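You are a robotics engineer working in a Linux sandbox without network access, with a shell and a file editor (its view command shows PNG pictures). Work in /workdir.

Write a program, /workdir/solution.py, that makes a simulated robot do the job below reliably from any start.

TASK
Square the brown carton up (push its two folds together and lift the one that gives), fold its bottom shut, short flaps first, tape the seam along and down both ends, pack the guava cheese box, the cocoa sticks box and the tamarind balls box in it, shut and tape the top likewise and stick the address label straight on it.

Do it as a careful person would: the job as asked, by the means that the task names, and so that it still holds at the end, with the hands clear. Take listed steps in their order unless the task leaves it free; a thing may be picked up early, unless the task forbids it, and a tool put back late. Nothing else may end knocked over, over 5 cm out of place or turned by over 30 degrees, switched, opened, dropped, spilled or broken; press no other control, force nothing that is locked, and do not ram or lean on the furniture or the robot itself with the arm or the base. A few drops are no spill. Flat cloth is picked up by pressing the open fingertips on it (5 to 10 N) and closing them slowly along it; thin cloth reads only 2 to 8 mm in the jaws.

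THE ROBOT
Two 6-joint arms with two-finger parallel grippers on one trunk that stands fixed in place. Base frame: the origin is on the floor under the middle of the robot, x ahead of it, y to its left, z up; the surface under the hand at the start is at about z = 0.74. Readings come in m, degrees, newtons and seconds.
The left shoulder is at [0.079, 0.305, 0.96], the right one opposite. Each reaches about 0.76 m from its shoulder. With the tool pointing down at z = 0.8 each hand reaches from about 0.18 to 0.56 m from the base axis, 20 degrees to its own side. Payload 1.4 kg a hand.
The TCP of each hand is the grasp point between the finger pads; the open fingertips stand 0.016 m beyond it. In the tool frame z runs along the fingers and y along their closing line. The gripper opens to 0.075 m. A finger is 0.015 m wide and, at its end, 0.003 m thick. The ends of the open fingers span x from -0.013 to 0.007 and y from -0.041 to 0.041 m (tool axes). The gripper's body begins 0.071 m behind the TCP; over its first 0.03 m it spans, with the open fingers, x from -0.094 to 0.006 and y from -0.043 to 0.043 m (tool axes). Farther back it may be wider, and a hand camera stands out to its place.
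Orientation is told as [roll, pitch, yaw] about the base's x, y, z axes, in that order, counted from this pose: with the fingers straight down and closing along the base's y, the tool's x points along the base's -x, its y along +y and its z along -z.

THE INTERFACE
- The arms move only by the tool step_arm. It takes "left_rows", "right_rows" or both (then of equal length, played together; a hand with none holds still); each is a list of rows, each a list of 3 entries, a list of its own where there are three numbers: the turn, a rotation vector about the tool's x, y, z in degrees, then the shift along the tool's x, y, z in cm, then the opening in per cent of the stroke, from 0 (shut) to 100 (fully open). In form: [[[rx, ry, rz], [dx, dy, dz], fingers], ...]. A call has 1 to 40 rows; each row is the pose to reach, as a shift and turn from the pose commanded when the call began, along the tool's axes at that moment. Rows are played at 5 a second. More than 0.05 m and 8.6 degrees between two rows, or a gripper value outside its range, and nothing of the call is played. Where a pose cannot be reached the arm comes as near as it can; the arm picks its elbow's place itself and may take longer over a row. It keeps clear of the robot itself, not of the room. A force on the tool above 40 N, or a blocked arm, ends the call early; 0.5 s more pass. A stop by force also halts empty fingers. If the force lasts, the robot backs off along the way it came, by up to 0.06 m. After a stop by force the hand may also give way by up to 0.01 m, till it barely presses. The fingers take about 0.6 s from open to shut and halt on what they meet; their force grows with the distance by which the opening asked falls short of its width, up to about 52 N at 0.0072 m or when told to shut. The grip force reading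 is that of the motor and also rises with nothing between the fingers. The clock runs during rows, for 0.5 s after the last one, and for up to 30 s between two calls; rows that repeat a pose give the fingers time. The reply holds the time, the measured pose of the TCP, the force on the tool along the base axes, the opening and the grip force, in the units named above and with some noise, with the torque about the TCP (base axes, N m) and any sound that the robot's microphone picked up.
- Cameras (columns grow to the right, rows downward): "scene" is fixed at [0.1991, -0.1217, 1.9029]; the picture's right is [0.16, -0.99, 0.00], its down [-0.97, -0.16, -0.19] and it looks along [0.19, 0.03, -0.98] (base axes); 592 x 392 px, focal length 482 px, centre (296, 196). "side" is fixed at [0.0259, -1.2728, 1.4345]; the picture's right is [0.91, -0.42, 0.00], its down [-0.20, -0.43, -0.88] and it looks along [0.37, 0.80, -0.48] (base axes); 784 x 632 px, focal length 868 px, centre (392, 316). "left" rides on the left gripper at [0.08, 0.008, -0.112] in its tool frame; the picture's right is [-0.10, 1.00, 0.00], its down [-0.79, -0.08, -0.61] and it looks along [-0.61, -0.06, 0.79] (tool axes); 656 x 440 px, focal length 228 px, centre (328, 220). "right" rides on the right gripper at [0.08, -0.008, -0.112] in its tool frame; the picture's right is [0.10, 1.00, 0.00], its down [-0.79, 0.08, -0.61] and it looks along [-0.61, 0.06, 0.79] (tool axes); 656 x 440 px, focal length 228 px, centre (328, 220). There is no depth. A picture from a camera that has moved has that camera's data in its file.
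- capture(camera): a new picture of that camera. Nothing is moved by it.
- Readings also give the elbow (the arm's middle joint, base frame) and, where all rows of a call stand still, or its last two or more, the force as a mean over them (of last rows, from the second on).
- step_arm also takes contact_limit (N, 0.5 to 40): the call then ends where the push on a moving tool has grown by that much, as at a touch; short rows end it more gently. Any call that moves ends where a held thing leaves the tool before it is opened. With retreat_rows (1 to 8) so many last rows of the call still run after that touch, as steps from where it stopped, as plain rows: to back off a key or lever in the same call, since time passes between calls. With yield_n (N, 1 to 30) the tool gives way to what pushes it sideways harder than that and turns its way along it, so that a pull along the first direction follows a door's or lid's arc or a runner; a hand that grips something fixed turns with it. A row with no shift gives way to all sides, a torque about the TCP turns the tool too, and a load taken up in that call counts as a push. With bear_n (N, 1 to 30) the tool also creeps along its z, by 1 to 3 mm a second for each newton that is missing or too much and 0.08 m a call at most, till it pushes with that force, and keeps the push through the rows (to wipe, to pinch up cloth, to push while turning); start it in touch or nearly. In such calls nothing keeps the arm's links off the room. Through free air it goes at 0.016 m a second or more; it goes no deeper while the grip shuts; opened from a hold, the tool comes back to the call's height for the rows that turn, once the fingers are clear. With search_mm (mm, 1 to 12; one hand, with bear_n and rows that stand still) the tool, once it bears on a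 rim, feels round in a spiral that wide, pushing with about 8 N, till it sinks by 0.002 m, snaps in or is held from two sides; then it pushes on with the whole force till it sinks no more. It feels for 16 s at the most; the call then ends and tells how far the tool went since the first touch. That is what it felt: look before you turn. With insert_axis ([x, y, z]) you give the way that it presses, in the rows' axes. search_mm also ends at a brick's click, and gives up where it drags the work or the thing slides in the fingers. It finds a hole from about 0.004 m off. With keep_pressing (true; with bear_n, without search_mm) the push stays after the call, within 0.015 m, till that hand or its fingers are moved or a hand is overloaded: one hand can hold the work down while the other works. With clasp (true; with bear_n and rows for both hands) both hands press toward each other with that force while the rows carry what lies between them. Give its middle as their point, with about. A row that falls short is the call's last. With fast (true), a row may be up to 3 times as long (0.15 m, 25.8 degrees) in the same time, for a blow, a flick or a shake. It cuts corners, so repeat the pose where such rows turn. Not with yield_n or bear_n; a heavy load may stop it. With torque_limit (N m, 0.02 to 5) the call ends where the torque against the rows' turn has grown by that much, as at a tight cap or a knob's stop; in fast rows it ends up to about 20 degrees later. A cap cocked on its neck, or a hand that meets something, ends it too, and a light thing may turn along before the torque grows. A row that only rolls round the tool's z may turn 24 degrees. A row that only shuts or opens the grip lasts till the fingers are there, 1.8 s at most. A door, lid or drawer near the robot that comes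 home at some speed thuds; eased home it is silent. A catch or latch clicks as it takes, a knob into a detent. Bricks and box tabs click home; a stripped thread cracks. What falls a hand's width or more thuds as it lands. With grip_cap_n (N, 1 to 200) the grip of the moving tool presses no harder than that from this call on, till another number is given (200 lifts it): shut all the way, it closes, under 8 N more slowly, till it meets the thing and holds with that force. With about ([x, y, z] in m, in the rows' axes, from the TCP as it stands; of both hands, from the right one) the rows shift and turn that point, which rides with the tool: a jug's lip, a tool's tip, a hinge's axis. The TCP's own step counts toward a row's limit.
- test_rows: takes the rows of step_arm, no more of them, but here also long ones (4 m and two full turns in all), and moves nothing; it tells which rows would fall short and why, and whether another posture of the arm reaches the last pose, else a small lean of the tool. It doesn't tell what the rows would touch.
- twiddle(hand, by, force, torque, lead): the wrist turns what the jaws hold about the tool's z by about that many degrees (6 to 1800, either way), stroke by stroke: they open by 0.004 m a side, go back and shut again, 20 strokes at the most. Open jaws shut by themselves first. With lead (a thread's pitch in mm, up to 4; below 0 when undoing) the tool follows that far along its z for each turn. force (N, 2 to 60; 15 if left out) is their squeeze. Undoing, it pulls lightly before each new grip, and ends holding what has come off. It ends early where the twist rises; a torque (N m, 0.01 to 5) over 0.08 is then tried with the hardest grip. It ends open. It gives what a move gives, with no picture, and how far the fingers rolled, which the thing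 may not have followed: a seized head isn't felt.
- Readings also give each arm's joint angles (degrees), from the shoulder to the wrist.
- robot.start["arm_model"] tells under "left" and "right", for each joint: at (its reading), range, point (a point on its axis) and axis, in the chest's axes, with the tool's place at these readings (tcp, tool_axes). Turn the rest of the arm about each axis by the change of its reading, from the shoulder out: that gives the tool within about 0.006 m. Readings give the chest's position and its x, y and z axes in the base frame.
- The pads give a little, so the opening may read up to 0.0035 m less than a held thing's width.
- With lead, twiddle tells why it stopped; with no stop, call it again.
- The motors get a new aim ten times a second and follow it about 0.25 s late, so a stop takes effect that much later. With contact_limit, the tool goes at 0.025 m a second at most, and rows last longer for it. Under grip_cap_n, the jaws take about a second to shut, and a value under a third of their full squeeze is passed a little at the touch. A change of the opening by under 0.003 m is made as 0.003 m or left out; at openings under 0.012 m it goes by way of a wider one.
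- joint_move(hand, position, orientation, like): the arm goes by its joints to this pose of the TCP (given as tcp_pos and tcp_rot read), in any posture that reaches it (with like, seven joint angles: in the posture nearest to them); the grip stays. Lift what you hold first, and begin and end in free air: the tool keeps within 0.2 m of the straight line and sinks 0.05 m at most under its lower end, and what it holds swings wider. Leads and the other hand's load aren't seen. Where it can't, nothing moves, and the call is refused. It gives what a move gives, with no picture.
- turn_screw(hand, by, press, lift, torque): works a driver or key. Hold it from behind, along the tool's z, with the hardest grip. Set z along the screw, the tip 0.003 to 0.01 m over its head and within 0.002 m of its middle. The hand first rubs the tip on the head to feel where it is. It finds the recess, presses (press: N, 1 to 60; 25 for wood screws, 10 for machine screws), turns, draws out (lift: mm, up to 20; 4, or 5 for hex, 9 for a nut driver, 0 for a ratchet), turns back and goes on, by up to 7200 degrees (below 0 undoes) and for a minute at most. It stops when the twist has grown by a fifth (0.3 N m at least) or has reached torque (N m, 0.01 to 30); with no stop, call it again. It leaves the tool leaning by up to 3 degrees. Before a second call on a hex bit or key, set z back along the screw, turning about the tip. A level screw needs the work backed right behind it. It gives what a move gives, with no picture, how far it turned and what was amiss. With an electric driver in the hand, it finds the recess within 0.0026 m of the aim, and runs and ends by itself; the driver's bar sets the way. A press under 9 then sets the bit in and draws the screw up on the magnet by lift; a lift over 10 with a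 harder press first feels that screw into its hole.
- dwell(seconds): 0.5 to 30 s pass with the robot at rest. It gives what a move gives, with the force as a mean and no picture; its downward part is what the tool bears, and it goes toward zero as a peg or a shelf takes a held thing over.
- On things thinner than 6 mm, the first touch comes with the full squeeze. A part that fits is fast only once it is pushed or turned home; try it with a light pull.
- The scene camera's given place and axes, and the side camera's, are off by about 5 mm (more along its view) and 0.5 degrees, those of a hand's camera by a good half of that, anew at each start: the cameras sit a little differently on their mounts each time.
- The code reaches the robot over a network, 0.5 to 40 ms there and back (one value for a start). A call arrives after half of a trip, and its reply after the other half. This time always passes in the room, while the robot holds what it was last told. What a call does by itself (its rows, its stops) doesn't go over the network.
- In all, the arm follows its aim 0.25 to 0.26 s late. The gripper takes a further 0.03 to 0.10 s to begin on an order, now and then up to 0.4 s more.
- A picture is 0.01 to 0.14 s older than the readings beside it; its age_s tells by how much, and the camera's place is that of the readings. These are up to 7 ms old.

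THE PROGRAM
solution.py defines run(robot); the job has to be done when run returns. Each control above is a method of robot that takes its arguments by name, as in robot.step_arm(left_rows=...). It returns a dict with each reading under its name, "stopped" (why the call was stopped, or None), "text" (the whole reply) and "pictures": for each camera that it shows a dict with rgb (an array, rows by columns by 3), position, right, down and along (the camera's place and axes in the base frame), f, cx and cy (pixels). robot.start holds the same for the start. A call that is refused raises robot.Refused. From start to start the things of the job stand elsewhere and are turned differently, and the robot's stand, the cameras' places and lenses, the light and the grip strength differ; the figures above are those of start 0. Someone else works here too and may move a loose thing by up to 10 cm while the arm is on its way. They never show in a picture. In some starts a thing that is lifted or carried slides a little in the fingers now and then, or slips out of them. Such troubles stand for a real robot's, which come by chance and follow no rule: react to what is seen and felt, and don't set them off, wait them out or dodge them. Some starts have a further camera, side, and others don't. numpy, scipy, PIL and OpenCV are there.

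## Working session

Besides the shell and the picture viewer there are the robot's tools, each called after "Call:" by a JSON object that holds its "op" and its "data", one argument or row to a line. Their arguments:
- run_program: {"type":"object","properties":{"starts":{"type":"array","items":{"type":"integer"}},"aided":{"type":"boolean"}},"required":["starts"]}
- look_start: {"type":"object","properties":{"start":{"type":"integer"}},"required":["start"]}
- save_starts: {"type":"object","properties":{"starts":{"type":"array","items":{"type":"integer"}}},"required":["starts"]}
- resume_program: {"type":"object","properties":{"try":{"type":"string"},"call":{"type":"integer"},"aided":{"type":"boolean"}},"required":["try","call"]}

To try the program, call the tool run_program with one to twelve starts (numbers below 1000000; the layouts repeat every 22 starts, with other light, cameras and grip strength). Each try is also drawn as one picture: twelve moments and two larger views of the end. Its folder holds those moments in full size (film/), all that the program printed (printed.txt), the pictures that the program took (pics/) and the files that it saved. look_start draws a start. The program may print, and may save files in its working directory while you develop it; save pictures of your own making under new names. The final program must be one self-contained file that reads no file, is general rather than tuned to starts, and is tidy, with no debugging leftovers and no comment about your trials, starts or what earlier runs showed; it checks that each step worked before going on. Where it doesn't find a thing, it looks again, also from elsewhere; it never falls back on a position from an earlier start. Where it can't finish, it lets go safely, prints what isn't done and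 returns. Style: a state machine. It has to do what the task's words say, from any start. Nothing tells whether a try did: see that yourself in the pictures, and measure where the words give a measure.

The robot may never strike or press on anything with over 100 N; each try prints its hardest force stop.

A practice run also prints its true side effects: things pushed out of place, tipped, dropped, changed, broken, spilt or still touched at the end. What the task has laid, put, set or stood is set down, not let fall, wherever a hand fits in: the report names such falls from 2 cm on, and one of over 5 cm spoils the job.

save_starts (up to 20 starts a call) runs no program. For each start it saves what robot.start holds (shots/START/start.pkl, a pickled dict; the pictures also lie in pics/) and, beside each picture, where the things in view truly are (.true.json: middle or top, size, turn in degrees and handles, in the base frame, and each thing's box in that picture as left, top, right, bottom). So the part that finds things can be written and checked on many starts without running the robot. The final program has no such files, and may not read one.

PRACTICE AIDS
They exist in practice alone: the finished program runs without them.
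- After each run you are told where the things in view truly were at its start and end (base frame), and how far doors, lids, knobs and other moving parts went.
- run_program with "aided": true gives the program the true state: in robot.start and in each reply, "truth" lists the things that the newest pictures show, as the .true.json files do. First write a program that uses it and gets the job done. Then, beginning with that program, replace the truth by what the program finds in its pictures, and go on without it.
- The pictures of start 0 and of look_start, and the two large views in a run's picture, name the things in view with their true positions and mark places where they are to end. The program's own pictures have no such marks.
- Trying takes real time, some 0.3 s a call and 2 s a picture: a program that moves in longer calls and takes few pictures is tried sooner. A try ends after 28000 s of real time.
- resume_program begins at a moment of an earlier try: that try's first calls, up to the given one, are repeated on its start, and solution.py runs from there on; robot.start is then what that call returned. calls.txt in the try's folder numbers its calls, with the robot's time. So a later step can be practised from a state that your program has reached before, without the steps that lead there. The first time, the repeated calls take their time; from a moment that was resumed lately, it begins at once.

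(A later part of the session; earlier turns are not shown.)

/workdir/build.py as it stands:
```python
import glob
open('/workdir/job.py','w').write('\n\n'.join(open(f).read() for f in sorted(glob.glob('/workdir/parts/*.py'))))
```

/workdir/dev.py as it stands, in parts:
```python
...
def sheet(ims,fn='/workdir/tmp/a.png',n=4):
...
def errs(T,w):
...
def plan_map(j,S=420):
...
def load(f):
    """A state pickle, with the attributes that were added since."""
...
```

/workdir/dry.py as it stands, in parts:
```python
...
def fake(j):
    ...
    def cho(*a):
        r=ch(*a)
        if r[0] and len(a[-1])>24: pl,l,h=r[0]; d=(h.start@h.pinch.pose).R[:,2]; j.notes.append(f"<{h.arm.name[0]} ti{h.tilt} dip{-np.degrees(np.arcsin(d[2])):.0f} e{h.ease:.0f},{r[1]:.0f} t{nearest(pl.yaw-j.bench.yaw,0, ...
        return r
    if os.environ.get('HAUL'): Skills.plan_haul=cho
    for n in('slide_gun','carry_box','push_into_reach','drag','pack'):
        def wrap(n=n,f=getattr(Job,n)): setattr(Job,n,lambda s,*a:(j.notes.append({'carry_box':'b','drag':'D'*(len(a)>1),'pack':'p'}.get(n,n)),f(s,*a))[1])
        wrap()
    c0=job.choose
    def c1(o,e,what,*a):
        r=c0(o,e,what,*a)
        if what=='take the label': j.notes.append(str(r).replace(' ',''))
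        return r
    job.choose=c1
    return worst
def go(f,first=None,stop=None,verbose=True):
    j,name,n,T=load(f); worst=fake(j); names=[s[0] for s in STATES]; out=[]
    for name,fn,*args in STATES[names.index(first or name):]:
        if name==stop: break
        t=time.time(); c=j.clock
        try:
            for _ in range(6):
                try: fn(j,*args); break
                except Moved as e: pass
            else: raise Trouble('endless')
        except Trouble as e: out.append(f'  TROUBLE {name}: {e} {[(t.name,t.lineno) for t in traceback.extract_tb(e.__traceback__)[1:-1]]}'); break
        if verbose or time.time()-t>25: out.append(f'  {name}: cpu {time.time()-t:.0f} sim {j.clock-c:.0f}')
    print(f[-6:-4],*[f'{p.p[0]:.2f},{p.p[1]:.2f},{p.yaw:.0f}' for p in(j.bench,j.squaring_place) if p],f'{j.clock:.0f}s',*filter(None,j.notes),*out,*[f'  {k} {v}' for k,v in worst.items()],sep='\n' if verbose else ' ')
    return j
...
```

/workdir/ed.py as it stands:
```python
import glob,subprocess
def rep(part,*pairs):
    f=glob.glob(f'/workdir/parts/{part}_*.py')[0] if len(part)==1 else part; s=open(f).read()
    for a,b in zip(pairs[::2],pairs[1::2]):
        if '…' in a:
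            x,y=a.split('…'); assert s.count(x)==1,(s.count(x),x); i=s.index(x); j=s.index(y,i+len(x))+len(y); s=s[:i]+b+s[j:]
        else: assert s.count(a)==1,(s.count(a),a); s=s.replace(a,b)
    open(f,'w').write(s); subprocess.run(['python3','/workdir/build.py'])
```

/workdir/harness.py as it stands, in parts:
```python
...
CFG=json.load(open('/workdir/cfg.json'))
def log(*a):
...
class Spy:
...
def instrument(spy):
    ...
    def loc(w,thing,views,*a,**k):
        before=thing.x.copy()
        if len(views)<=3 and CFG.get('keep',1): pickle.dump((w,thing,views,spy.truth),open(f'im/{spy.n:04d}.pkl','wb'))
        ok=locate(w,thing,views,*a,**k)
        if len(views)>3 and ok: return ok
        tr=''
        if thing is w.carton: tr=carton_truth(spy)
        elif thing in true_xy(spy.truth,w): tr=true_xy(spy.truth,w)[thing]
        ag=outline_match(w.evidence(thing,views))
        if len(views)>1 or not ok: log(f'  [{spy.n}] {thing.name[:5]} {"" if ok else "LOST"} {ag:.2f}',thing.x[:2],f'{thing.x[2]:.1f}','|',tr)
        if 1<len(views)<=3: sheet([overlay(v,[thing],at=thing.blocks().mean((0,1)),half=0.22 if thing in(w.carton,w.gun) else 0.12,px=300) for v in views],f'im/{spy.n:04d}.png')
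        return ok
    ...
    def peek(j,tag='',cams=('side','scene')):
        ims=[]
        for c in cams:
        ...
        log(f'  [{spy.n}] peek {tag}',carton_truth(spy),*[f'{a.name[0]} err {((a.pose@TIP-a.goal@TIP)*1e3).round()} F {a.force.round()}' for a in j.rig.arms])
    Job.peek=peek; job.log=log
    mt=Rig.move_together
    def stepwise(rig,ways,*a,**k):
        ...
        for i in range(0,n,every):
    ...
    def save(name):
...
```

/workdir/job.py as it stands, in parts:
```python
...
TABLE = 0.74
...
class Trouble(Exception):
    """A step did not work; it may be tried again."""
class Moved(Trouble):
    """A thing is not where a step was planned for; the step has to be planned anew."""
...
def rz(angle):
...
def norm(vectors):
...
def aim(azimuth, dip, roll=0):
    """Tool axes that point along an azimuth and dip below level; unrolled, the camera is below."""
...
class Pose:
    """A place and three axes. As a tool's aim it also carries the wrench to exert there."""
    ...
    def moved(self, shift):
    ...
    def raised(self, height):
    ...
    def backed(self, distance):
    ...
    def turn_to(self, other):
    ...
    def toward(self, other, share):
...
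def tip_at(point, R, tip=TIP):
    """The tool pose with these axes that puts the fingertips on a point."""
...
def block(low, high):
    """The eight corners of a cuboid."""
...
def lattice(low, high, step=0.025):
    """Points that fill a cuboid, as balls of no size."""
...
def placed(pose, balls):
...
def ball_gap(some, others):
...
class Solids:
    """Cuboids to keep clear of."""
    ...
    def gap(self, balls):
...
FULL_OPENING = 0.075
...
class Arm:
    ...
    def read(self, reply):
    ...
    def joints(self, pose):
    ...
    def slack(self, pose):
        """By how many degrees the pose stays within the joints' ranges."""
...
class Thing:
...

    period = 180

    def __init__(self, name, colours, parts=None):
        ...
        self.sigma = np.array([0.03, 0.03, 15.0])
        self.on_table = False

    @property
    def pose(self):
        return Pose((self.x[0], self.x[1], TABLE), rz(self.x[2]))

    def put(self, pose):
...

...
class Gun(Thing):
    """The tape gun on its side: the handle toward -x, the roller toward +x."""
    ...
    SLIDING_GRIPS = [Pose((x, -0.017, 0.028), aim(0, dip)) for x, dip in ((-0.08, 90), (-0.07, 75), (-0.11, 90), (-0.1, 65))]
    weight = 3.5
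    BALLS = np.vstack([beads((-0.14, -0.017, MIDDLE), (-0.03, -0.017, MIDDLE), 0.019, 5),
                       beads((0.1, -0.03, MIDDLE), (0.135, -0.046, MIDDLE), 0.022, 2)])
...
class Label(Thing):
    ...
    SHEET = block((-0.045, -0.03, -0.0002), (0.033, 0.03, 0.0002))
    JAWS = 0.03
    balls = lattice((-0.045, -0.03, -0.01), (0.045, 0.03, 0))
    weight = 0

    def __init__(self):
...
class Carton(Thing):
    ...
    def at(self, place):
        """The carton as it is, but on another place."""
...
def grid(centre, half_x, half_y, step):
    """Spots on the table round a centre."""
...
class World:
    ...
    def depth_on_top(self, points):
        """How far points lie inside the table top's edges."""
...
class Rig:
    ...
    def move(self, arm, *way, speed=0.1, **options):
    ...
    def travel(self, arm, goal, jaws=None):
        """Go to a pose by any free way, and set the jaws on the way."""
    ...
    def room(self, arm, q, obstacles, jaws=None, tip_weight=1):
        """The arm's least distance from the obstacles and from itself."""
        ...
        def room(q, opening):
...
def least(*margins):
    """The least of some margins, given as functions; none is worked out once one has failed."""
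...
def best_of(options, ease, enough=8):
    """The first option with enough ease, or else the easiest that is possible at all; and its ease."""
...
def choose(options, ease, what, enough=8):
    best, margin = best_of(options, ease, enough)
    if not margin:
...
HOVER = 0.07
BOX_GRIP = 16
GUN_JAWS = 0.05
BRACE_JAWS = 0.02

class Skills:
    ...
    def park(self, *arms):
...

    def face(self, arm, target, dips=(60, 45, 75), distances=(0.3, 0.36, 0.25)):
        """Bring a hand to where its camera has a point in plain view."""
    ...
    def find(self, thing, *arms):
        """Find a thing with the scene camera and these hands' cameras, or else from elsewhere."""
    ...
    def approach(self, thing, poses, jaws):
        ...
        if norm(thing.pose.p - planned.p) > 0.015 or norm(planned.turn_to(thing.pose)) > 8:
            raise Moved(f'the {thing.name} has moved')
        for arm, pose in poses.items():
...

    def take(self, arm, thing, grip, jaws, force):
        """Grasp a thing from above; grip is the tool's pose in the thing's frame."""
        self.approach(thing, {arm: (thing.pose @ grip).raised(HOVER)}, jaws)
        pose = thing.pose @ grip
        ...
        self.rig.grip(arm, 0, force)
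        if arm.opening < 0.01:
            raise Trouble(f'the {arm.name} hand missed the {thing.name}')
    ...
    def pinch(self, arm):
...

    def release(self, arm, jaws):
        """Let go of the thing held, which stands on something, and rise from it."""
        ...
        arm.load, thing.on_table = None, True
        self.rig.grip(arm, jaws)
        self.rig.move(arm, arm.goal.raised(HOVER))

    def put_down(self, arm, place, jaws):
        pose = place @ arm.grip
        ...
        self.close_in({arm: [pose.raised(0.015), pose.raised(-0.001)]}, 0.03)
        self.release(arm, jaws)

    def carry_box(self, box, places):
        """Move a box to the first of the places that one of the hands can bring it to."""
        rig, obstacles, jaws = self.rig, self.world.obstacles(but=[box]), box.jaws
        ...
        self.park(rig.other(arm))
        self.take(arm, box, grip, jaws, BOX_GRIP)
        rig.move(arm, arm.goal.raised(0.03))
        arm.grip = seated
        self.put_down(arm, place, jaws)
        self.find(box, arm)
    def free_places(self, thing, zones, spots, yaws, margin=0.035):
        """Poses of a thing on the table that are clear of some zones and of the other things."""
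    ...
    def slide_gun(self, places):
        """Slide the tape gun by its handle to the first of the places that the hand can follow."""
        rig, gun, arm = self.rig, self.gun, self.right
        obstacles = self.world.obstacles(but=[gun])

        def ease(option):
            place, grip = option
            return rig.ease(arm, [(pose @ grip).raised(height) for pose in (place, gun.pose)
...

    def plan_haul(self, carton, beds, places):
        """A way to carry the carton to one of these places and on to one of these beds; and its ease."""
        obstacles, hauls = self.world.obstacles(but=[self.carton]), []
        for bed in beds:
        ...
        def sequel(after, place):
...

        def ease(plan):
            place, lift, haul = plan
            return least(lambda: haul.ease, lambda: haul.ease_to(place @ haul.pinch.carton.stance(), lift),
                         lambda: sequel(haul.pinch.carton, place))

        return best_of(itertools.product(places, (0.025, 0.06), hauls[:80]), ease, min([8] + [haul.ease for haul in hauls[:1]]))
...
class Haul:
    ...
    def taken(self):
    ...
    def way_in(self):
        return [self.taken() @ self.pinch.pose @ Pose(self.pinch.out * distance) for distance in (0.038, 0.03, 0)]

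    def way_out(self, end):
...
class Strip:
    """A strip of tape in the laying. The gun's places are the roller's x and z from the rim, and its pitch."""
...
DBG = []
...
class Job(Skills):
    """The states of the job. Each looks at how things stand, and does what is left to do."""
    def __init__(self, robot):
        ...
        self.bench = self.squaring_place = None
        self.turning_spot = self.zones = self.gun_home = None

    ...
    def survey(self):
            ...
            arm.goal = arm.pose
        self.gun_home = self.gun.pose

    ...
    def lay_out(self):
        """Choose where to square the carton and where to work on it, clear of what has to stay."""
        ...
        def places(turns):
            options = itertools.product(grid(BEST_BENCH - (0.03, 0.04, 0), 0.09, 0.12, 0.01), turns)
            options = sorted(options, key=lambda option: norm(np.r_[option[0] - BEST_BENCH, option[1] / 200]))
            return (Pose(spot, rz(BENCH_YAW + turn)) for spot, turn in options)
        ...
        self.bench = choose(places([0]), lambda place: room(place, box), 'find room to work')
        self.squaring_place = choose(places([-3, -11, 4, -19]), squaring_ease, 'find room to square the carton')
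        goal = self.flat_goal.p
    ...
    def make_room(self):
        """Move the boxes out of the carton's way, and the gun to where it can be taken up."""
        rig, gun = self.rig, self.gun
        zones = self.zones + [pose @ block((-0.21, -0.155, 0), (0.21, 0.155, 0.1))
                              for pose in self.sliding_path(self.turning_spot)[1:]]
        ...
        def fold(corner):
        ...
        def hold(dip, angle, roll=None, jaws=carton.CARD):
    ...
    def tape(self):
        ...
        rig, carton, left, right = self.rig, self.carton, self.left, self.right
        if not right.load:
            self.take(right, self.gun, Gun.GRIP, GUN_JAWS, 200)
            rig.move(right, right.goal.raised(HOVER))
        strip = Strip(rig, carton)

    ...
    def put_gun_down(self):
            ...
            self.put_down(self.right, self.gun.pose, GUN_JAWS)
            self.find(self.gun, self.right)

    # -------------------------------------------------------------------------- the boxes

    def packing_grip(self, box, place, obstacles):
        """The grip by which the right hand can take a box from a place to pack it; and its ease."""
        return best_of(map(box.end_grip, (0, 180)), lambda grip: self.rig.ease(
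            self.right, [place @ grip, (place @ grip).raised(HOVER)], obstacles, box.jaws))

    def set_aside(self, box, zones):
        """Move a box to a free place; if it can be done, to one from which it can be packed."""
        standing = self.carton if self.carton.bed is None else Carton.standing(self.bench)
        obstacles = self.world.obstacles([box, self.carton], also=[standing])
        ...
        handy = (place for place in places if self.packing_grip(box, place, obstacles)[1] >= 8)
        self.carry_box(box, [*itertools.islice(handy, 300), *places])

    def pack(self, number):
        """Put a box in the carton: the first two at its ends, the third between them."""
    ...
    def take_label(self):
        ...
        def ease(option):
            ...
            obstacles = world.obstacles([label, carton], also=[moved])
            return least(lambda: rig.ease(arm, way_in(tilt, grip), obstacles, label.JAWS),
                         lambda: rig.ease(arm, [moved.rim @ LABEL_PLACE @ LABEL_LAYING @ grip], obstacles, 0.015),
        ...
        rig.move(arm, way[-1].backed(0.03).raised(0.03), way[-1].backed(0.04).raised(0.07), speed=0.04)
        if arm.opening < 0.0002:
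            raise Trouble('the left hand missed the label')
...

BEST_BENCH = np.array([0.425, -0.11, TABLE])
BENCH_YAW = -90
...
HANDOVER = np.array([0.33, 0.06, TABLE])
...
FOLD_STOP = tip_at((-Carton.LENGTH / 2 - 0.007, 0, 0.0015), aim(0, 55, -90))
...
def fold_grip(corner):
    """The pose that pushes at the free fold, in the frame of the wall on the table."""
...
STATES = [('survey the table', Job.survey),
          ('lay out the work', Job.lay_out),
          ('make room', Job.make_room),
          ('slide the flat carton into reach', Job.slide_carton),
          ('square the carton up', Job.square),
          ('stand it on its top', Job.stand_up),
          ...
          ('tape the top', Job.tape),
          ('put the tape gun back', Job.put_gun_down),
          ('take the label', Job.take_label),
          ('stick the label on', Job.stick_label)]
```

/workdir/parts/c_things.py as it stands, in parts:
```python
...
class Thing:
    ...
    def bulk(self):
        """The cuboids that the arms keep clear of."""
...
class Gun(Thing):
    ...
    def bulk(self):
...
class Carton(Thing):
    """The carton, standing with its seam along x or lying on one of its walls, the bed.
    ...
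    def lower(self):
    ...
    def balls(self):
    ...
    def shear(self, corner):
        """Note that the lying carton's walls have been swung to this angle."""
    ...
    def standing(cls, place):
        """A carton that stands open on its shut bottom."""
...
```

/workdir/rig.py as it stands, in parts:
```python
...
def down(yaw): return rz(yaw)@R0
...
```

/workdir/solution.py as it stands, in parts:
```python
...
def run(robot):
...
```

```bash
cd /workdir; cat > tmp/e.py <<'EOF'
from ed import rep
rep('g','distances=(0.3, 0.36, 0.25))','distances=(0.3, 0.36, 0.25, 0.45))',
'self.world.depth_on_top(spot) > 0.06','self.world.depth_on_top(balls[:, :3]).min() > depth',
'margin=0.035):','margin=0.035, depth=0.025):',
'''    def brace(self, arm, other_poses):…'hold the carton down', 22)
''','''    def plan_brace(self, arm, carton, other_poses):
        """A pose on the carton's shut upper side, clear of where the other hand has to go; and its ease."""
        rig, other, roof = self.rig, self.rig.other(arm), carton.roof
        obstacles = self.world.obstacles([self.carton], also=[carton.at(carton.pose)])
        beside = np.vstack([other.balls(other.joints(pose)) for pose in other_poses])

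        def ease(pose):
            return least(lambda: rig.ease(arm, [pose.raised(0.012)], obstacles, BRACE_JAWS) - 8,
                         lambda: 1000 * min(ball_gap(arm.balls(arm.joints(pose.raised(height)), BRACE_JAWS), beside)
                                            for height in (0, 0.02)))

        return best_of((tip_at(roof @ (arm.side * x, y, 0), aim(arm.side * azimuth, dip, arm.side * roll))
                        for y in (0, -0.03, 0.03) for x in (-0.01, -0.04, 0.04) for roll in (-40, -20, -60, 45)
                        for azimuth in range(-30, -106, -15) for dip in (56, 62, 48, 40)), ease, 22)

    def brace(self, arm, other_poses):
        """Hold the carton down."""
        rig, pose = self.rig, self.plan_brace(arm, self.carton, other_poses)[0]
        if not pose:
            raise Trouble('there is no way to hold the carton down')
''','rig.travel(arm, pose.raised(0.03), BRACE_JAWS)','rig.travel(arm, pose.raised(0.02), BRACE_JAWS)','arm.goal.raised(0), arm.goal.raised(0.03))','arm.goal.raised(0), arm.goal.raised(0.02))')
rep('h','np.arange(0, 66, 5), 0.015)','np.arange(0, 66, 5), 0.015, -0.04)','(0.35, 0.15, 0.2)','(0.37, 0.15, 0.2)',
'''[place @ fold_grip(a) for a in (2, 70, 140)]''','''[place @ pose for pose in swing]''',
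'''        def places(turns):''','''        outside = fold_grip(2).moved((0.02, 0, 0.004))
        swing = [outside, outside.backed(0.04), fold_grip(70), fold_grip(140)]

        def places(turns):''','0.135, 0.15))\n\n','0.135, 0.15))\n','fold(start).backed(0.06)}','fold(start).backed(0.05)}',
'''pose.backed(0.07).raised(0.04), speed=0.04)
''','''pose.backed(0.07).raised(0.02), speed=0.04)
        self.park(left)
''',
'''    def pack(self, number):…[number]
''','''    def pack(self):
        """Put the handiest box in the carton: the first two at its ends, the third between them."""
        rig, world, carton, arm = self.rig, self.world, self.carton, self.right
        end = (1, -1, 0)[len(self.packed)]
        grips = {box: self.packing_grip(box, box.pose, world.obstacles([box])) for box in world.boxes if box not in self.packed}
        box = min(grips, key=lambda box: (grips[box][1] < 2) * norm(box.pose.p - HANDOVER))
        grip, ease = grips[box]
''','''        if not arm.load:
            grip, ease = self.packing_grip(box, box.pose…arm.goal.raised(HOVER))
''','''        if ease < 2:
            self.set_aside(box, carton.bulk())
            raise Moved(f'the {box.name} has been brought within reach')
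        self.park(self.left)
        self.take(arm, box, grip, box.jaws, BOX_GRIP)
        rig.move(arm, arm.goal.raised(HOVER))
''','''        rig.move(arm, *poses[-2::-1])
''','''        rig.move(arm, *poses[-2::-1])
        self.packed.append(box)
''','''          ('pack the guava…Job.look_over),
''','''          ('pack the first box', Job.pack),
          ('pack the second box', Job.pack),
          ('pack the third box', Job.pack),
''','''self.gun_home = None
''','''self.gun_home = None
        self.packed = []
''','HANDOVER = np.array([0.33, 0.06, TABLE])','HANDOVER = np.array([0.33, 0.09, TABLE])')
EOF
python3 tmp/e.py; cat > tmp/k6.py <<'EOF'
import dry
from dev import *
j=dry.go(f'syn/{sys.argv[1]}.pkl','lay out the work','stand it on its top',False); c=j.carton; sheet([plan_map(j)])
O=j.world.obstacles([c],TABLE-0.1)
print(c.x[:3])
for yaw in (-86,-101,-116,-131):
  for x in (0.36,0.39,0.42,0.45):
    print(yaw,x,*[f"{y}:{1e3*O.gap(placed(P,c.balls)):.0f},{(lambda r:r[0][2].arm.name[0]+str(round(r[1])) if r[0] else '-')(j.plan_haul(c.at(P),[None],[j.bench]))}" for y in(-0.1,-0.14,-0.18,-0.22) for P in [Pose((x,y,TABLE),rz(yaw))]])
EOF
python3 tmp/k6.py 14 & HAUL=1 LAY="00" ./D 'pack the first box'; wait
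```

```text
00 0.41,-0.13,-90 0.40,-0.11,-93 419s b b b push_into_reach <l ti21 dip0 e11,11 t0 b0 l2> <r ti0 dip44 e6,6 t-135 b6 l2>   TROUBLE lay the carton on its end: there is no way to hold the carton down [(lay_on_end, 1801), (tumble, 1761), (carry, 1744)]
14 0.43,-0.18,-90 0.36,-0.10,-86 213s b b b
[  0.355  -0.102 -86.   ]
-86 0.36 -0.1:19,- -0.14:23,- -0.18:47,- -0.22:71,-
-86 0.39 -0.1:1,l1 -0.14:1,l1 -0.18:23,l1 -0.22:53,l1
-86 0.42 -0.1:-13,l5 -0.14:1,l5 -0.18:11,l6 -0.22:49,l6
-86 0.45 -0.1:-36,- -0.14:-13,l11 -0.18:11,l11 -0.22:48,l11
-101 0.36 -0.1:1,- -0.14:21,- -0.18:49,- -0.22:69,-
-101 0.39 -0.1:1,l2 -0.14:5,l4 -0.18:42,l11 -0.22:81,l12
-101 0.42 -0.1:-15,l2 -0.14:1,l8 -0.18:35,l11 -0.22:75,l11
-101 0.45 -0.1:-20,- -0.14:1,l11 -0.18:29,l11 -0.22:69,l11
-116 0.36 -0.1:7,- -0.14:42,l7 -0.18:52,l11 -0.22:52,l11
-116 0.39 -0.1:1,- -0.14:27,l4 -0.18:65,l8 -0.22:82,l11
-116 0.42 -0.1:1,- -0.14:15,- -0.18:52,- -0.22:86,l10
-116 0.45 -0.1:-9,- -0.14:6,- -0.18:37,- -0.22:66,-
-131 0.36 -0.1:32,- -0.14:45,- -0.18:45,- -0.22:45,-
-131 0.39 -0.1:18,- -0.14:45,- -0.18:74,- -0.22:75,-
-131 0.42 -0.1:2,- -0.14:25,- -0.18:56,- -0.22:76,-
-131 0.45 -0.1:1,- -0.14:8,- -0.18:36,- -0.22:46,-
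```

```bash
cd /workdir; cat > tmp/k7.py <<'EOF'
from dev import *
J={k:load(f'syn/{k:02d}.pkl')[0] for k in (0,7,11,14,18)}; j=J[14]; rig=j.rig
S={k:i.world.obstacles([i.carton,i.gun,*i.world.boxes],TABLE-0.1) for k,i in J.items()}
E=j.world.obstacles(j.world.things+[j.label],TABLE-0.1)
out=fold_grip(2).moved((0.02,0,0.004)); swing=[out,out.backed(0.04),fold_grip(70),fold_grip(140)]
for t in j.world.things+[j.label]: t.on_table=False
c=j.carton; c.shear(88); ys=np.arange(-0.1,-0.25,-0.02); L=lattice((-0.2,-0.125,0),(0.25,0.125,0.07)); print('        ',*[f'{y:10.2f}' for y in ys])
for yaw in (-86,-93,-101,-109):
  for x in (0.36,0.38,0.40,0.42):
    row=[]
    for y in ys:
        P=Pose((x,y,TABLE),rz(yaw)); e=min(rig.ease(j.right,[P@p for p in swing],E,0),rig.ease(j.left,[P@FOLD_STOP],E,0))
        if e<=0: row.append('.'); continue
        h=j.plan_haul(c.at(P),[None],[Pose(BEST_BENCH,rz(-90))])[1]
        row.append(f'{e:.0f},{h:.0f}'+''.join('abcde'[n] for n,k in enumerate(J) if S[k].gap(placed(P,L))>0.016 and rig.ease(j.left,[P@FOLD_STOP],S[k],0)>4))
    print(yaw,x,*[f'{r:>10}' for r in row])
EOF
python3 tmp/k7.py
```

```text
              -0.10      -0.12      -0.14      -0.16      -0.18      -0.20      -0.22      -0.24
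-86 0.36    9,0acde     5,0ace     1,0ace          .          .          .          .          .
-86 0.38      6,0ae     1,0ace          .          .          .          .          .          .
-86 0.4      2,1ae          .          .          .          .          .          .          .
-86 0.42          .          .          .          .          .          .          .          .
-93 0.36    19,0ace    15,0ace    11,0ace     7,0ace    2,0abce          .          .          .
-93 0.38     17,1ae     13,1ae      9,1ae      4,1ae          .          .          .          .
-93 0.4     15,3ae     11,4ae      6,4ae      1,4ae          .          .          .          .
-93 0.42       12,8       8,12       3,13          .          .          .          .          .
-101 0.36     29,0ae     25,0ae     21,0ae    17,0abe    13,0abe    9,0abce    4,0abce          .
-101 0.38     28,2ae     24,3ae      20,5e     16,7be      12,7b      7,7ab    3,7abce          .
-101 0.4       27,5       23,8      19,12      15,13     10,11b     6,13ab    0,14abc          .
-101 0.42       26,9      22,12      17,12      13,12      8,13b      3,15b          .          .
-109 0.36          .          .       14,6      26,8b     22,6ab  18,10abce  14,12abce 10,12abcde
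-109 0.38        8,3       11,6       24,8      26,9b    22,13ab  18,14abce   9,16abce          .
-109 0.4       24,5       30,7      26,10      20,13     12,15b          .          .          .
-109 0.42       23,6       18,8      11,11          .          .          .          .          .
```

```bash
cd /workdir; cat > tmp/e.py <<'EOF'
from ed import rep
rep('g','''                         lambda: sequel(haul.pinch.carton, place))
''','''                         lambda: sequel(haul.pinch.carton, place), lambda: support(haul, place))
''','''        def ease(plan):
''','''        def support(haul, place):
            after = haul.pinch.carton.at(place)
            return self.plan_brace(self.rig.other(haul.arm), after, haul.way_out(after.middle))[1] if haul.pinch.by_end else math.inf

        def ease(plan):
''','''    def plan_haul(self, carton, beds, places):''','''    def plan_haul(self, carton, beds, places, obstacles=None):''',
'''        obstacles, hauls = self.world.obstacles(but=[self.carton]), []''','''        obstacles, hauls = obstacles or self.world.obstacles(but=[self.carton]), []''')
rep('c','''    def standing(cls, place):…at(place)
''','''    def made_up(cls, place, bed):
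        """A squared carton that lies on a wall, or else stands open on its shut bottom."""
        carton = cls()
        carton.x[3], carton.lower[:], carton.bed = 90, 90 * (bed is None), bed
        return carton.at(place)
''')
rep('h','Carton.standing(self.bench)','Carton.made_up(self.bench, None)',
'''[place @ pose for pose in swing], standing, 0))''','''[place @ pose for pose in swing], standing, 0),
                         lambda: 1000 * world.depth_on_top(place @ outside.p) - 20,
                         lambda: self.plan_haul(Carton.made_up(place, Carton.FRONT), [None], [self.bench], standing)[1])''',
'places([-3, -11, 4, -19])','places([-3, -7, -11, -15, -19])','0.09, 0.12, 0.01), turns)','0.07, 0.11, 0.01), turns)','option[1] / 200','option[1] / 400',
'''(0.37, 0.15, 0.2))]
''','''(0.28, 0.15, 0.2))]
        hand = self.right.balls(self.right.joints(self.squaring_place @ outside), 0)[12:]
        self.zones += [block(ball[:3] - ball[3] - 0.02, ball[:3] + ball[3] + 0.02) for ball in hand]
''')
rep('./dry.py',"    c0=job.choose\n","""    sg=Job.slide_gun
    def sg1(s,*a):
        P=s.gun.pose; sg(s,*a); j.notes.append(f'{1e2*norm(P.p-s.gun.pose.p):.0f}cm,{P.turn_to(s.gun.pose)[2]:.0f}')
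    Job.slide_gun=sg1; c0=job.choose
""")
EOF
python3 tmp/e.py; time W=300 ./D
```

```text
Still running in the background as job /tmp/bash_jobs.1000/338c5cac586a (pid 13981).
```

```bash
cd /tmp/bash_jobs.1000/338c5cac586a; ls; cat stdout stderr; ps aux | grep "dry.go" | grep -v grep | cut -c1-200
```

```text
pid
rc
stderr
stdout
waiter
00 0.41,-0.13,-90 0.39,-0.19,-105 866s b b b b b ((0,18),-10,-90)   lay out the work: cpu 116 sim 0   lay the carton on its end: cpu 29 sim 57
01 0.43,-0.11,-90 0.43,-0.11,-93 856s b b slide_gun 8cm,0 b ((0,18),30,90)   lay the carton on its end: cpu 26 sim 57
02 0.43,-0.11,-90 0.43,-0.11,-93 19s b slide_gun   TROUBLE make room: there is no way to move the tape gun [(make_room, 1595), (sg1, 38), (<lambda>, 34), (slide_gun, 1308), (c1, 41)]
03 0.43,-0.11,-90 0.43,-0.11,-93 37s b b slide_gun   TROUBLE make room: there is no way to move the tape gun [(make_room, 1595), (sg1, 38), (<lambda>, 34), (slide_gun, 1308), (c1, 41)]
04 0.43,-0.11,-90 0.41,-0.13,-97 582s b slide_gun 9cm,30 b b b b b b   lay the carton on its end: cpu 27 sim 57   TROUBLE pack the second box: endless []
05 0.43,-0.11,-90 0.43,-0.13,-97 42s b b slide_gun   TROUBLE make room: there is no way to move the tape gun [(make_room, 1595), (sg1, 38), (<lambda>, 34), (slide_gun, 1308), (c1, 41)]
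06 0.43,-0.11,-90 0.41,-0.13,-97 46s b b slide_gun   TROUBLE make room: there is no way to move the tape gun [(make_room, 1595), (sg1, 38), (<lambda>, 34), (slide_gun, 1308), (c1, 41)]
07 0.43,-0.11,-90 0.41,-0.17,-101 839s b b ((0.1,18),0,90) D ((0,18),0,90)   lay the carton on its end: cpu 25 sim 57
08 0.43,-0.11,-90 0.43,-0.11,-93 0s slide_gun   TROUBLE make room: there is no way to move the tape gun [(make_room, 1595), (sg1, 38), (<lambda>, 34), (slide_gun, 1308), (c1, 41)]
09 0.43,-0.11,-90 0.43,-0.11,-93 46s b b slide_gun   TROUBLE make room: there is no way to move the tape gun [(make_room, 1595), (sg1, 38), (<lambda>, 34), (slide_gun, 1308), (c1, 41)]
10 0.43,-0.11,-90 0.43,-0.11,-93 20s b slide_gun   TROUBLE make room: there is no way to move the tape gun [(make_room, 1595), (sg1, 38), (<lambda>, 34), (slide_gun, 1308), (c1, 41)]
11 0.39,-0.13,-90 0.38,-0.20,-109 580s b b b slide_gun 10cm,35 b b b b b b   lay out the work: cpu 106 sim 0   lay the carton on its end: cpu 67 sim 57   TROUBLE pack the second box: endless []
12 0.43,-0.11,-90 0.43,-0.11,-93 868s b b b slide_gun 9cm,30 ((0,18),10,90)   lay the carton on its end: cpu 34 sim 57
13 0.43,-0.11,-90 0.43,-0.11,-93 580s b b slide_gun 6cm,0 b b b b b b   lay the carton on its end: cpu 35 sim 57   TROUBLE pack the second box: endless []   (approach:1190, arms) -1.5
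14 0.43,-0.18,-90 0.36,-0.23,-109 50s b b slide_gun   lay out the work: cpu 63 sim 0   TROUBLE make room: there is no way to move the tape gun [(make_room, 1595), (sg1, 38), (<lambda>, 34), (slide_gun, 1308), (c1, 41)]
15 0.43,-0.11,-90 0.42,-0.15,-97 60s b b b slide_gun   TROUBLE make room: there is no way to move the tape gun [(make_room, 1595), (sg1, 38), (<lambda>, 34), (slide_gun, 1308), (c1, 41)]
16 0.43,-0.11,-90 0.41,-0.13,-97 865s b b slide_gun 7cm,25 b ((0,18),10,-90)   lay the carton on its end: cpu 37 sim 56
17 0.43,-0.11,-90 0.43,-0.11,-93 590s slide_gun 4cm,10 b b b b b b b b   lay the carton on its end: cpu 37 sim 57   TROUBLE pack the third box: endless []   (put_down:1261, left room) -5.7   (put_down:1262, left room) -5.7   (release:1257, left room) -5.3   (carry_box:1283, left room) -5.7
18 0.40,-0.11,-90 0.35,-0.19,-109 602s b b b slide_gun 3cm,25 b b b b b b   lay out the work: cpu 205 sim 0   lay the carton on its end: cpu 50 sim 56   TROUBLE pack the second box: endless []
19 0.43,-0.11,-90 0.43,-0.15,-97 629s b b b slide_gun 11cm,20 b b b b b b   lay the carton on its end: cpu 33 sim 57   TROUBLE pack the third box: endless []
20 0.43,-0.11,-90 0.43,-0.13,-97 38s b b slide_gun   TROUBLE make room: there is no way to move the tape gun [(make_room, 1595), (sg1, 38), (<lambda>, 34), (slide_gun, 1308), (c1, 41)]
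21 0.43,-0.11,-90 0.41,-0.14,-97 921s b b slide_gun 10cm,15 b b b ((0.05,18),0,90) D ((0,18),0,90)

real	11m46.099s
user	20m51.833s
sys	0m1.257s
```

```bash
cd /workdir; cat > tmp/k8.py <<'EOF'
from dev import *
import cProfile,pstats
j=load('syn/05.pkl')[0]; j.lay_out(); rig=j.rig; gun=j.gun
cProfile.run('j.plan_haul(Carton.made_up(Pose((0.36,-0.1,TABLE),rz(-93)),1),[None],[j.bench])','tmp/prof'); pstats.Stats('tmp/prof').sort_stats('cumtime').print_stats(10)
O=j.world.obstacles([gun,j.carton]); ys=np.arange(-0.42,-0.75,-0.04); print('    ',*[f'{y:12.2f}' for y in ys])
Z=Solids(j.zones)
def rng(l): return f'{min(l)}:{max(l)}' if l else '-'
for x in np.arange(0.58,0.3,-0.04):
    row=[]
    for y in ys:
        P={a:Pose((x,y,TABLE),rz(a)) for a in range(-20,95,5)}
        T=[a for a,p in P.items() if rig.ease(j.right,[(p@gun.GRIP).raised(h) for h in(0,HOVER)],O,GUN_JAWS)>9]
        row.append(rng(T)+'/'+rng([a for a,p in P.items() if Z.gap(placed(p,gun.balls))>0]))
    print(f'{x:.2f}',*[f'{r:>12}' for r in row])
EOF
python3 tmp/k8.py | grep -v '^$' | cut -c1-150
```

```text
Thu Dec 31 16:08:41 2026    tmp/prof
         1029915 function calls (1029873 primitive calls) in 0.701 seconds
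   Ordered by: cumulative time
   List reduced from 169 to 10 due to restriction <10>
   ncalls  tottime  percall  cumtime  percall filename:lineno(function)
        1    0.000    0.000    0.701    0.701 {built-in method builtins.exec}
        1    0.000    0.000    0.701    0.701 <string>:1(<module>)
        1    0.003    0.003    0.701    0.701 /workdir/job.py:1315(plan_haul)
     1560    0.001    0.000    0.599    0.000 /workdir/job.py:1372(__init__)
     1560    0.001    0.000    0.598    0.000 /workdir/job.py:1106(least)
     1560    0.002    0.000    0.591    0.000 /workdir/job.py:1375(<lambda>)
     1560    0.010    0.000    0.324    0.000 /workdir/job.py:1382(way_in)
     4680    0.022    0.000    0.281    0.000 /workdir/job.py:1378(taken)
     1560    0.002    0.000    0.265    0.000 /workdir/job.py:1051(ease)
            -0.42        -0.46        -0.50        -0.54        -0.58        -0.62        -0.66        -0.70        -0.74
0.58          -/-      -/40:50      -/20:70       -/0:90     -/-15:90     -/-20:90     -/-20:90     -/-20:90     -/-20:90
0.54      50:70/-      45:55/-  45:45/35:35       -/0:30     -/-15:30     -/-20:30     -/-20:30     -/-20:90     -/-20:90
0.50      50:90/-      45:80/-      40:65/-      35:50/-          -/-          -/-     -/-20:-5     -/-20:90     -/-20:90
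0.46      45:90/-      40:90/-      40:90/-      35:75/-      30:50/-      25:30/-     -/-20:-5     -/-20:90     -/-20:90
0.42      45:90/-      40:90/-      35:90/-      30:90/-      25:75/-      25:50/- 20:30/-20:-5     -/-20:90     -/-20:90
0.38      40:90/-      35:90/-      30:90/-      25:90/-      25:90/-      20:70/- 15:45/-20:-5 15:20/-20:90     -/-20:90
0.34      35:90/-      30:90/-      25:90/-      20:90/-      20:90/- 15:90/-20:40 15:60/-20:60 10:30/-20:90     -/-20:90
```

```bash
cd /workdir; cat > tmp/e.py <<'EOF'
from ed import rep
rep('c','''        self.on_table = False

    @property
    def pose''','''        self.on_table = False
        self.home = None

    @property
    def pose''')
rep('g','''            raise Moved(f'the {thing.name} has moved')''','''            thing.home = thing.pose
            raise Moved(f'the {thing.name} has moved')''',
'''    def carry_box(self, box, places):
        """Move a box to the first of the places that one of the hands can bring it to."""''','''    def carry_box(self, box, good_places, other_places):
        """Move a box to the first of the places that one of the hands can bring it to."""''',
'''[:6]
        place, (arm, grip, seated, _) = choose(…holds[:1]]))
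''','''[:10]

        def plan(places):
            return best_of(itertools.product(places, holds), lambda way: min(way[1][3], ease(way[1][0], way[0] @ way[1][2])),
                           min([8] + [hold[3] for hold in holds[:1]]))[0]

        way = plan(good_places) or plan(other_places)
        if not way:
            raise Trouble(f'there is no way to move the {box.name}')
        place, (arm, grip, seated, _) = way
''',
'''        return [self.taken() @ self.pinch.pose @ Pose(self.pinch.out * distance) for distance in (0.038, 0.03, 0)]''',
'''        pose = self.taken() @ self.pinch.pose
        return [pose @ Pose(self.pinch.out * distance) for distance in (0.038, 0.03, 0)]''',
'''def plan_brace(self, arm, carton, other_poses):''','''def plan_brace(self, arm, carton, other_poses, enough=22):''','ease, 22)','ease, enough)',
'haul.way_out(after.middle))[1] if','haul.way_out(after.middle), 8)[1] if')
rep('h','[*itertools.islice(handy, 300), *places])','itertools.islice(handy, 300), places)',
'''ball[3] - 0.02, ball[:3] + ball[3] + 0.02)''','''ball[3] - 0.006, ball[:3] + ball[3] + 0.006)''',
'''        obstacles = self.world.obstacles(but=[gun])

        def takeable(place):…has been moved')
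''','''        if Solids(zones).gap(placed(gun.pose, gun.balls)) < -0.005:
            self.move_gun(zones)

    def gun_ease(self, place):
        """How easily the tape gun can be taken up from a place."""
        pose = place @ Gun.GRIP
        return least(lambda: self.right.slack(pose), lambda: self.rig.ease(
            self.right, [pose, pose.raised(HOVER)], self.world.obstacles(but=[self.gun]), GUN_JAWS))

    def move_gun(self, zones):
        """Slide the gun to a free place; if it can be done, to one from which it can be taken up."""
        gun = self.gun
        places = self.free_places(gun, zones, grid(gun.x, 0.14, 0.2, 0.02), gun.x[2] + np.arange(0, 66, 5), 0.015, -0.04)
        places = sorted(places, key=lambda place: (self.gun_ease(place) < 9,
                                                   norm(np.r_[place.p - gun.pose.p, gun.pose.turn_to(place) / 600])))
        self.slide_gun(places)
        raise Moved('the tape gun has been slid aside')
''','''        rig, gun = self.rig, self.gun
        zones =''','''        gun = self.gun
        zones =''','''"""Move the boxes out of the carton's way, and the gun to where it can be taken up."""''','''"""Move the boxes and the tape gun out of the carton's way."""''',
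'self.gun_home = self.gun.pose','self.gun.home = self.gun.pose','self.zones = self.gun_home = None','self.zones = None',
'''        if not right.load:
            self.take(right, self.gun, Gun.GRIP, GUN_JAWS, 200)
            rig.move(right, right.goal.raised(HOVER))
''','''        if self.gun_ease(self.gun.pose) < 3:
            self.move_gun(self.zones[:1])
        self.take(right, self.gun, Gun.GRIP, GUN_JAWS, 200)
        rig.move(right, right.goal.raised(HOVER))
''',
'''            self.find(self.gun, self.right)
''','''            self.find(self.gun, self.right)

    def put_gun_back(self):
        gun = self.gun
        self.put_gun_down()
        if norm(gun.pose.p - gun.home.p) > 0.025 or norm(gun.pose.turn_to(gun.home)) > 12:
            self.slide_gun([gun.home.toward(gun.pose, share) for share in (0, 0.1, 0.2)])
            raise Moved('the tape gun has been slid back')
''',"('put the tape gun back', Job.put_gun_down)","('put the tape gun back', Job.put_gun_back)",
'''        self.packed = []
''','''        self.packed = []

    def run(self, state=0):
        """Go through the states. One that fails is entered again, till its patience is used up."""
        setbacks = collections.Counter()
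        while state < len(STATES) and setbacks[state] < PATIENCE:
            name, step = STATES[state]
            try:
                step(self)
                state += 1
            except Moved:
                setbacks[state] += 1
            except Trouble as trouble:
                print(f'While trying to {name}: {trouble}.')
                setbacks[state] += 3
                self.recover()
        self.recover()
        print('Not done: ' + '; '.join(name for name, _ in STATES[state:]) if STATES[state:] else 'Done.')
''','BEST_BENCH = np','PATIENCE = 12\nBEST_BENCH = np',
'''Job.stick_label)]''','''Job.stick_label)]


def run(robot):
    Job(robot).run()''')
import re
s=open('parts/h_job.py').read(); open('parts/h_job.py','w').write(re.sub(r" *self\.peek\(.*\n","",s))
rep('g','''    def face(self''','''    def recover(self):
        """Stop pressing, put down what is held and draw the hands back, as far as each of that goes."""
        for step, arm in itertools.product((self.withdraw, self.put_back, self.park), self.rig.arms):
            try:
                step(arm)
            except Trouble as trouble:
                print(f'While drawing the {arm.name} hand back: {trouble}.')

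    def withdraw(self, arm):
        """Take a hand a little way off what it touches or pinches."""
        rig, obstacles = self.rig, self.world.obstacles()
        if arm.load and arm.opening < arm.load.thinnest:
            arm.load.put(Pose(arm.pose.p, arm.load.pose.R))
            arm.load.on_table, arm.load = True, None
        if rig.room(arm, arm.joints(arm.pose), obstacles) < 0.015:
            pose = arm.pose
            rig.move(arm, pose)
            if not arm.load and arm.opening > arm.jaws + 0.001:
                rig.grip(arm, min(arm.opening + 0.015, FULL_OPENING))
            ways = [pose.backed(back).raised(up) for back, up in ((0.04, 0.01), (0.03, 0.03), (0, 0.05), (0.02, 0.15))]
            rig.move(arm, best_of(ways, lambda way: rig.ease(arm, [way], obstacles))[0] or ways[0], speed=0.05)

    def put_back(self, arm):
        if arm.load and arm.load is not self.label:
            self.put_down(arm, arm.load.pose, arm.load.jaws)

    def face(self''')
rep('c','''    period = 180
''','''    period, thinnest = 180, 0.01
''','''    weight = 3.5
''','''    weight, jaws = 3.5, 0.05
''','''    JAWS = 0.03
''','','''    weight = 0
''','''    weight, jaws, thinnest = 0, 0.03, 0.0002
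''')
for p in 'g_skills','h_job':
    f=f'parts/{p}.py'; s=open(f).read()
    for a,b in [('GUN_JAWS = 0.05\n',''),('GUN_JAWS','Gun.jaws'),('label.JAWS','label.jaws'),('def take(self, arm, thing, grip, jaws, force)','def take(self, arm, thing, grip, force=200)'),
      ('.raised(HOVER)}, jaws)','.raised(HOVER)}, thing.jaws)'),('arm.opening < 0.01:','arm.opening < thing.thinnest:'),('arm.opening < 0.0002','arm.opening < label.thinnest'),
      ('def release(self, arm, jaws)','def release(self, arm)'),('self.rig.grip(arm, jaws)','self.rig.grip(arm, thing.jaws)'),('def put_down(self, arm, place, jaws)','def put_down(self, arm, place)'),
      ('self.release(arm, jaws)','self.release(arm)'),('self.release(arm, Gun.jaws)','self.release(arm)'),('grip, jaws, BOX_GRIP','grip, BOX_GRIP'),('grip, box.jaws, BOX_GRIP','grip, BOX_GRIP'),(', Gun.jaws, 200)',')'),
      ('put_down(arm, place, jaws)','put_down(arm, place)'),('arm.load.pose, arm.load.jaws)','arm.load.pose)'),('self.gun.pose, Gun.jaws)','self.gun.pose)')]: s=s.replace(a,b)
    s=re.sub(r" *log\('.*\n| *n = rig.heard.count.*\n|DBG = \[\]","",s)
    open(f,'w').write(s)
rep('./harness.py','''    while k<len(job.STATES):…end')
''','''    class Stop(Exception): pass
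    def wrap(name,f):
        def step(j):
            nonlocal fails
            save(name)
            if name==CFG.get('stop'): raise Stop
            log(f'[{spy.n}] t={spy.t:.0f} {name}')
            try: f(j)
            except Moved as e: log('   again:',e); raise
            except Trouble as e:
                log('   TROUBLE:',e,[f'{t.name}:{t.lineno}' for t in traceback.extract_tb(e.__traceback__)[1:]]); fails+=1; j.peek('trouble',('side','scene','left','right'))
                if fails>CFG.get('fails',0): raise Stop
                raise
            if f is Job.survey: log('   ',errs(spy.truth,j.world))
        return name,step
    job.STATES[:]=[wrap(*s) for s in job.STATES]; job.print=log; t0=time.time()
    try: j.run(k)
    except Stop: pass
    except Exception: log(traceback.format_exc())
    log(f'[{spy.n}] t={spy.t:.0f} end, real {time.time()-t0:.0f} cpu {time.process_time():.0f}')
''',"        if len(views)<=3 and CFG.get('keep',1):","        if len(views)<=3 or thing is w.boxes[-1]:",
"    Job.peek=peek; job.log=log\n","""    Job.peek=peek; job.log=log; rl=Strip.roll
    def roll(s,st,rips):
        try: rl(s,st,rips)
        finally: log(f'  [{spy.n}] roll',(s.offset*1e3).round(),s.rig.heard.count('rip'),'of',rips,f'open {s.arm.opening:.4f}')
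    Strip.roll=roll
""")
EOF
python3 tmp/e.py; sed -i 's/time.time()-t>25/time.time()-t>45/' dry.py; python3 -m pyflakes job.py 2>/dev/null; (time W=300 ./D) > tmp/D.txt 2>&1 &
sleep 560; cat tmp/D.txt
```

```text
(no output)
```

```bash
cd /workdir; while pgrep -f "dry[.]go" >/dev/null; do sleep 5; done; cat tmp/D.txt
```

```text
                         ^^^^^^^^^^
                         ^^^^^^^^^^
                         ^^^^^^^^^^
                         ^^^^^^^^^^
                         ^^^^^^^^^^
                         ^^^^^^^^^^
                         ^^^^^^^^^^
                         ^^^^^^^^^^
                ~~~~~~^^^^^^^^^^^^^^^^^^^^^^^^^^^^^^^^^^^^^^^^^^^^^^^^^^
                ~~~~~~^^^^^^^^^^^^^^^^^^^^^^^^^^^^^^^^^^^^^^^^^^^^^^^^^^
                ~~~~~~^^^^^^^^^^^^^^^^^^^^^^^^^^^^^^^^^^^^^^^^^^^^^^^^^^
                ~~~~~~^^^^^^^^^^^^^^^^^^^^^^^^^^^^^^^^^^^^^^^^^^^^^^^^^^
                ~~~~~~^^^^^^^^^^^^^^^^^^^^^^^^^^^^^^^^^^^^^^^^^^^^^^^^^^
                ~~~~~~^^^^^^^^^^^^^^^^^^^^^^^^^^^^^^^^^^^^^^^^^^^^^^^^^^
                ~~~~~~^^^^^^^^^^^^^^^^^^^^^^^^^^^^^^^^^^^^^^^^^^^^^^^^^^
                ~~~~~~^^^^^^^^^^^^^^^^^^^^^^^^^^^^^^^^^^^^^^^^^^^^^^^^^^
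         ~~^^^^^^^^^
         ~~^^^^^^^^^
         ~~^^^^^^^^^
         ~~^^^^^^^^^
         ~~^^^^^^^^^
         ~~^^^^^^^^^
         ~~^^^^^^^^^
         ~~^^^^^^^^^
    if norm(gun.pose.p - gun.home.p) > 0.025 or norm(gun.pose.turn_to(gun.home)) > 12:
    if norm(gun.pose.p - gun.home.p) > 0.025 or norm(gun.pose.turn_to(gun.home)) > 12:
    if norm(gun.pose.p - gun.home.p) > 0.025 or norm(gun.pose.turn_to(gun.home)) > 12:
    if norm(gun.pose.p - gun.home.p) > 0.025 or norm(gun.pose.turn_to(gun.home)) > 12:
    if norm(gun.pose.p - gun.home.p) > 0.025 or norm(gun.pose.turn_to(gun.home)) > 12:
    if norm(gun.pose.p - gun.home.p) > 0.025 or norm(gun.pose.turn_to(gun.home)) > 12:
    if norm(gun.pose.p - gun.home.p) > 0.025 or norm(gun.pose.turn_to(gun.home)) > 12:
    if norm(gun.pose.p - gun.home.p) > 0.025 or norm(gun.pose.turn_to(gun.home)) > 12:
    import dry; dry.go(syn/00.pkl,lay out the work, or None,False)
    import dry; dry.go(syn/01.pkl,lay out the work, or None,False)
    import dry; dry.go(syn/06.pkl,lay out the work, or None,False)
    import dry; dry.go(syn/07.pkl,lay out the work, or None,False)
    import dry; dry.go(syn/12.pkl,lay out the work, or None,False)
    import dry; dry.go(syn/14.pkl,lay out the work, or None,False)
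    import dry; dry.go(syn/16.pkl,lay out the work, or None,False)
    import dry; dry.go(syn/21.pkl,lay out the work, or None,False)
    try: fn(j,*args); break
    try: fn(j,*args); break
    try: fn(j,*args); break
    try: fn(j,*args); break
    try: fn(j,*args); break
    try: fn(j,*args); break
    try: fn(j,*args); break
    try: fn(j,*args); break
  File "/workdir/dry.py", line 53, in go
  File "/workdir/dry.py", line 53, in go
  File "/workdir/dry.py", line 53, in go
  File "/workdir/dry.py", line 53, in go
  File "/workdir/dry.py", line 53, in go
  File "/workdir/dry.py", line 53, in go
  File "/workdir/dry.py", line 53, in go
  File "/workdir/dry.py", line 53, in go
  File "/workdir/job.py", line 1978, in put_gun_back
  File "/workdir/job.py", line 1978, in put_gun_back
  File "/workdir/job.py", line 1978, in put_gun_back
  File "/workdir/job.py", line 1978, in put_gun_back
  File "/workdir/job.py", line 1978, in put_gun_back
  File "/workdir/job.py", line 1978, in put_gun_back
  File "/workdir/job.py", line 1978, in put_gun_back
  File "/workdir/job.py", line 1978, in put_gun_back
  File "<string>", line 1, in <module>
  File "<string>", line 1, in <module>
  File "<string>", line 1, in <module>
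  File "<string>", line 1, in <module>
  File "<string>", line 1, in <module>
  File "<string>", line 1, in <module>
  File "<string>", line 1, in <module>
  File "<string>", line 1, in <module>
02 0.43,-0.11,-90 0.43,-0.11,-93 300s b slide_gun 8cm,5 slide_gun 0cm,0 slide_gun 0cm,0 slide_gun 0cm,0 slide_gun 0cm,0 slide_gun 0cm,0   TROUBLE tape the bottom: endless []
03 0.43,-0.11,-90 0.43,-0.11,-93 576s b b slide_gun 6cm,35 b b b b b b   TROUBLE pack the second box: endless []
04 0.43,-0.11,-90 0.41,-0.13,-97 583s b slide_gun 4cm,20 b b b b b b   TROUBLE pack the second box: endless []
05 0.43,-0.11,-90 0.43,-0.13,-97 583s b b slide_gun 4cm,40 b b b b b b   TROUBLE pack the third box: endless []
08 0.43,-0.11,-90 0.43,-0.11,-93 561s slide_gun 6cm,35 b b b b b b   TROUBLE pack the first box: endless []
09 0.43,-0.11,-90 0.43,-0.11,-93 621s b b slide_gun 14cm,20 b b b b b b   TROUBLE pack the third box: endless []
10 0.43,-0.11,-90 0.43,-0.11,-93 537s b slide_gun 12cm,10 b b b b b b   TROUBLE pack the second box: endless []   (touch_down:1231, right room) -4.6   (push_folds:1750, right room) -4.6
11 0.39,-0.13,-90 0.38,-0.20,-109 578s b b b slide_gun 6cm,15 b b b b b b   lay out the work: cpu 57 sim 0   TROUBLE pack the second box: endless []
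13 0.43,-0.11,-90 0.43,-0.11,-93 579s b b slide_gun 4cm,5 b b b b b b   TROUBLE pack the second box: endless []   (approach:1215, arms) -1.5
15 0.43,-0.11,-90 0.42,-0.15,-97 583s b b b slide_gun 6cm,25 b b b b b b   TROUBLE pack the second box: endless []
17 0.43,-0.11,-90 0.43,-0.11,-93 587s slide_gun 3cm,15 b b b b b b b b   TROUBLE pack the third box: endless []   (touch_down:1231, right room) -3.8   (push_folds:1750, right room) -3.8   (put_down:1287, left room) -5.7   (put_down:1288, left room) -5.7   (release:1283, left room) -5.3   (carry_box:
18 0.40,-0.11,-90 0.35,-0.19,-109 601s b b b slide_gun 2cm,20 b b b b b b   lay out the work: cpu 165 sim 0   TROUBLE pack the second box: endless []
19 0.43,-0.11,-90 0.43,-0.15,-97 627s b b b slide_gun 0cm,30 b b b b b b   TROUBLE pack the third box: endless []
20 0.43,-0.11,-90 0.43,-0.13,-97 675s b b slide_gun 0cm,25 b b b b b b b   TROUBLE pack the third box: endless []
AttributeError: NoneType object has no attribute p
AttributeError: NoneType object has no attribute p
AttributeError: NoneType object has no attribute p
AttributeError: NoneType object has no attribute p
AttributeError: NoneType object has no attribute p
AttributeError: NoneType object has no attribute p
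AttributeError: NoneType object has no attribute p
AttributeError: NoneType object has no attribute p
Traceback (most recent call last):
Traceback (most recent call last):
Traceback (most recent call last):
Traceback (most recent call last):
Traceback (most recent call last):
Traceback (most recent call last):
Traceback (most recent call last):
Traceback (most recent call last):

real	9m56.288s
user	18m20.520s
sys	0m1.278s
```

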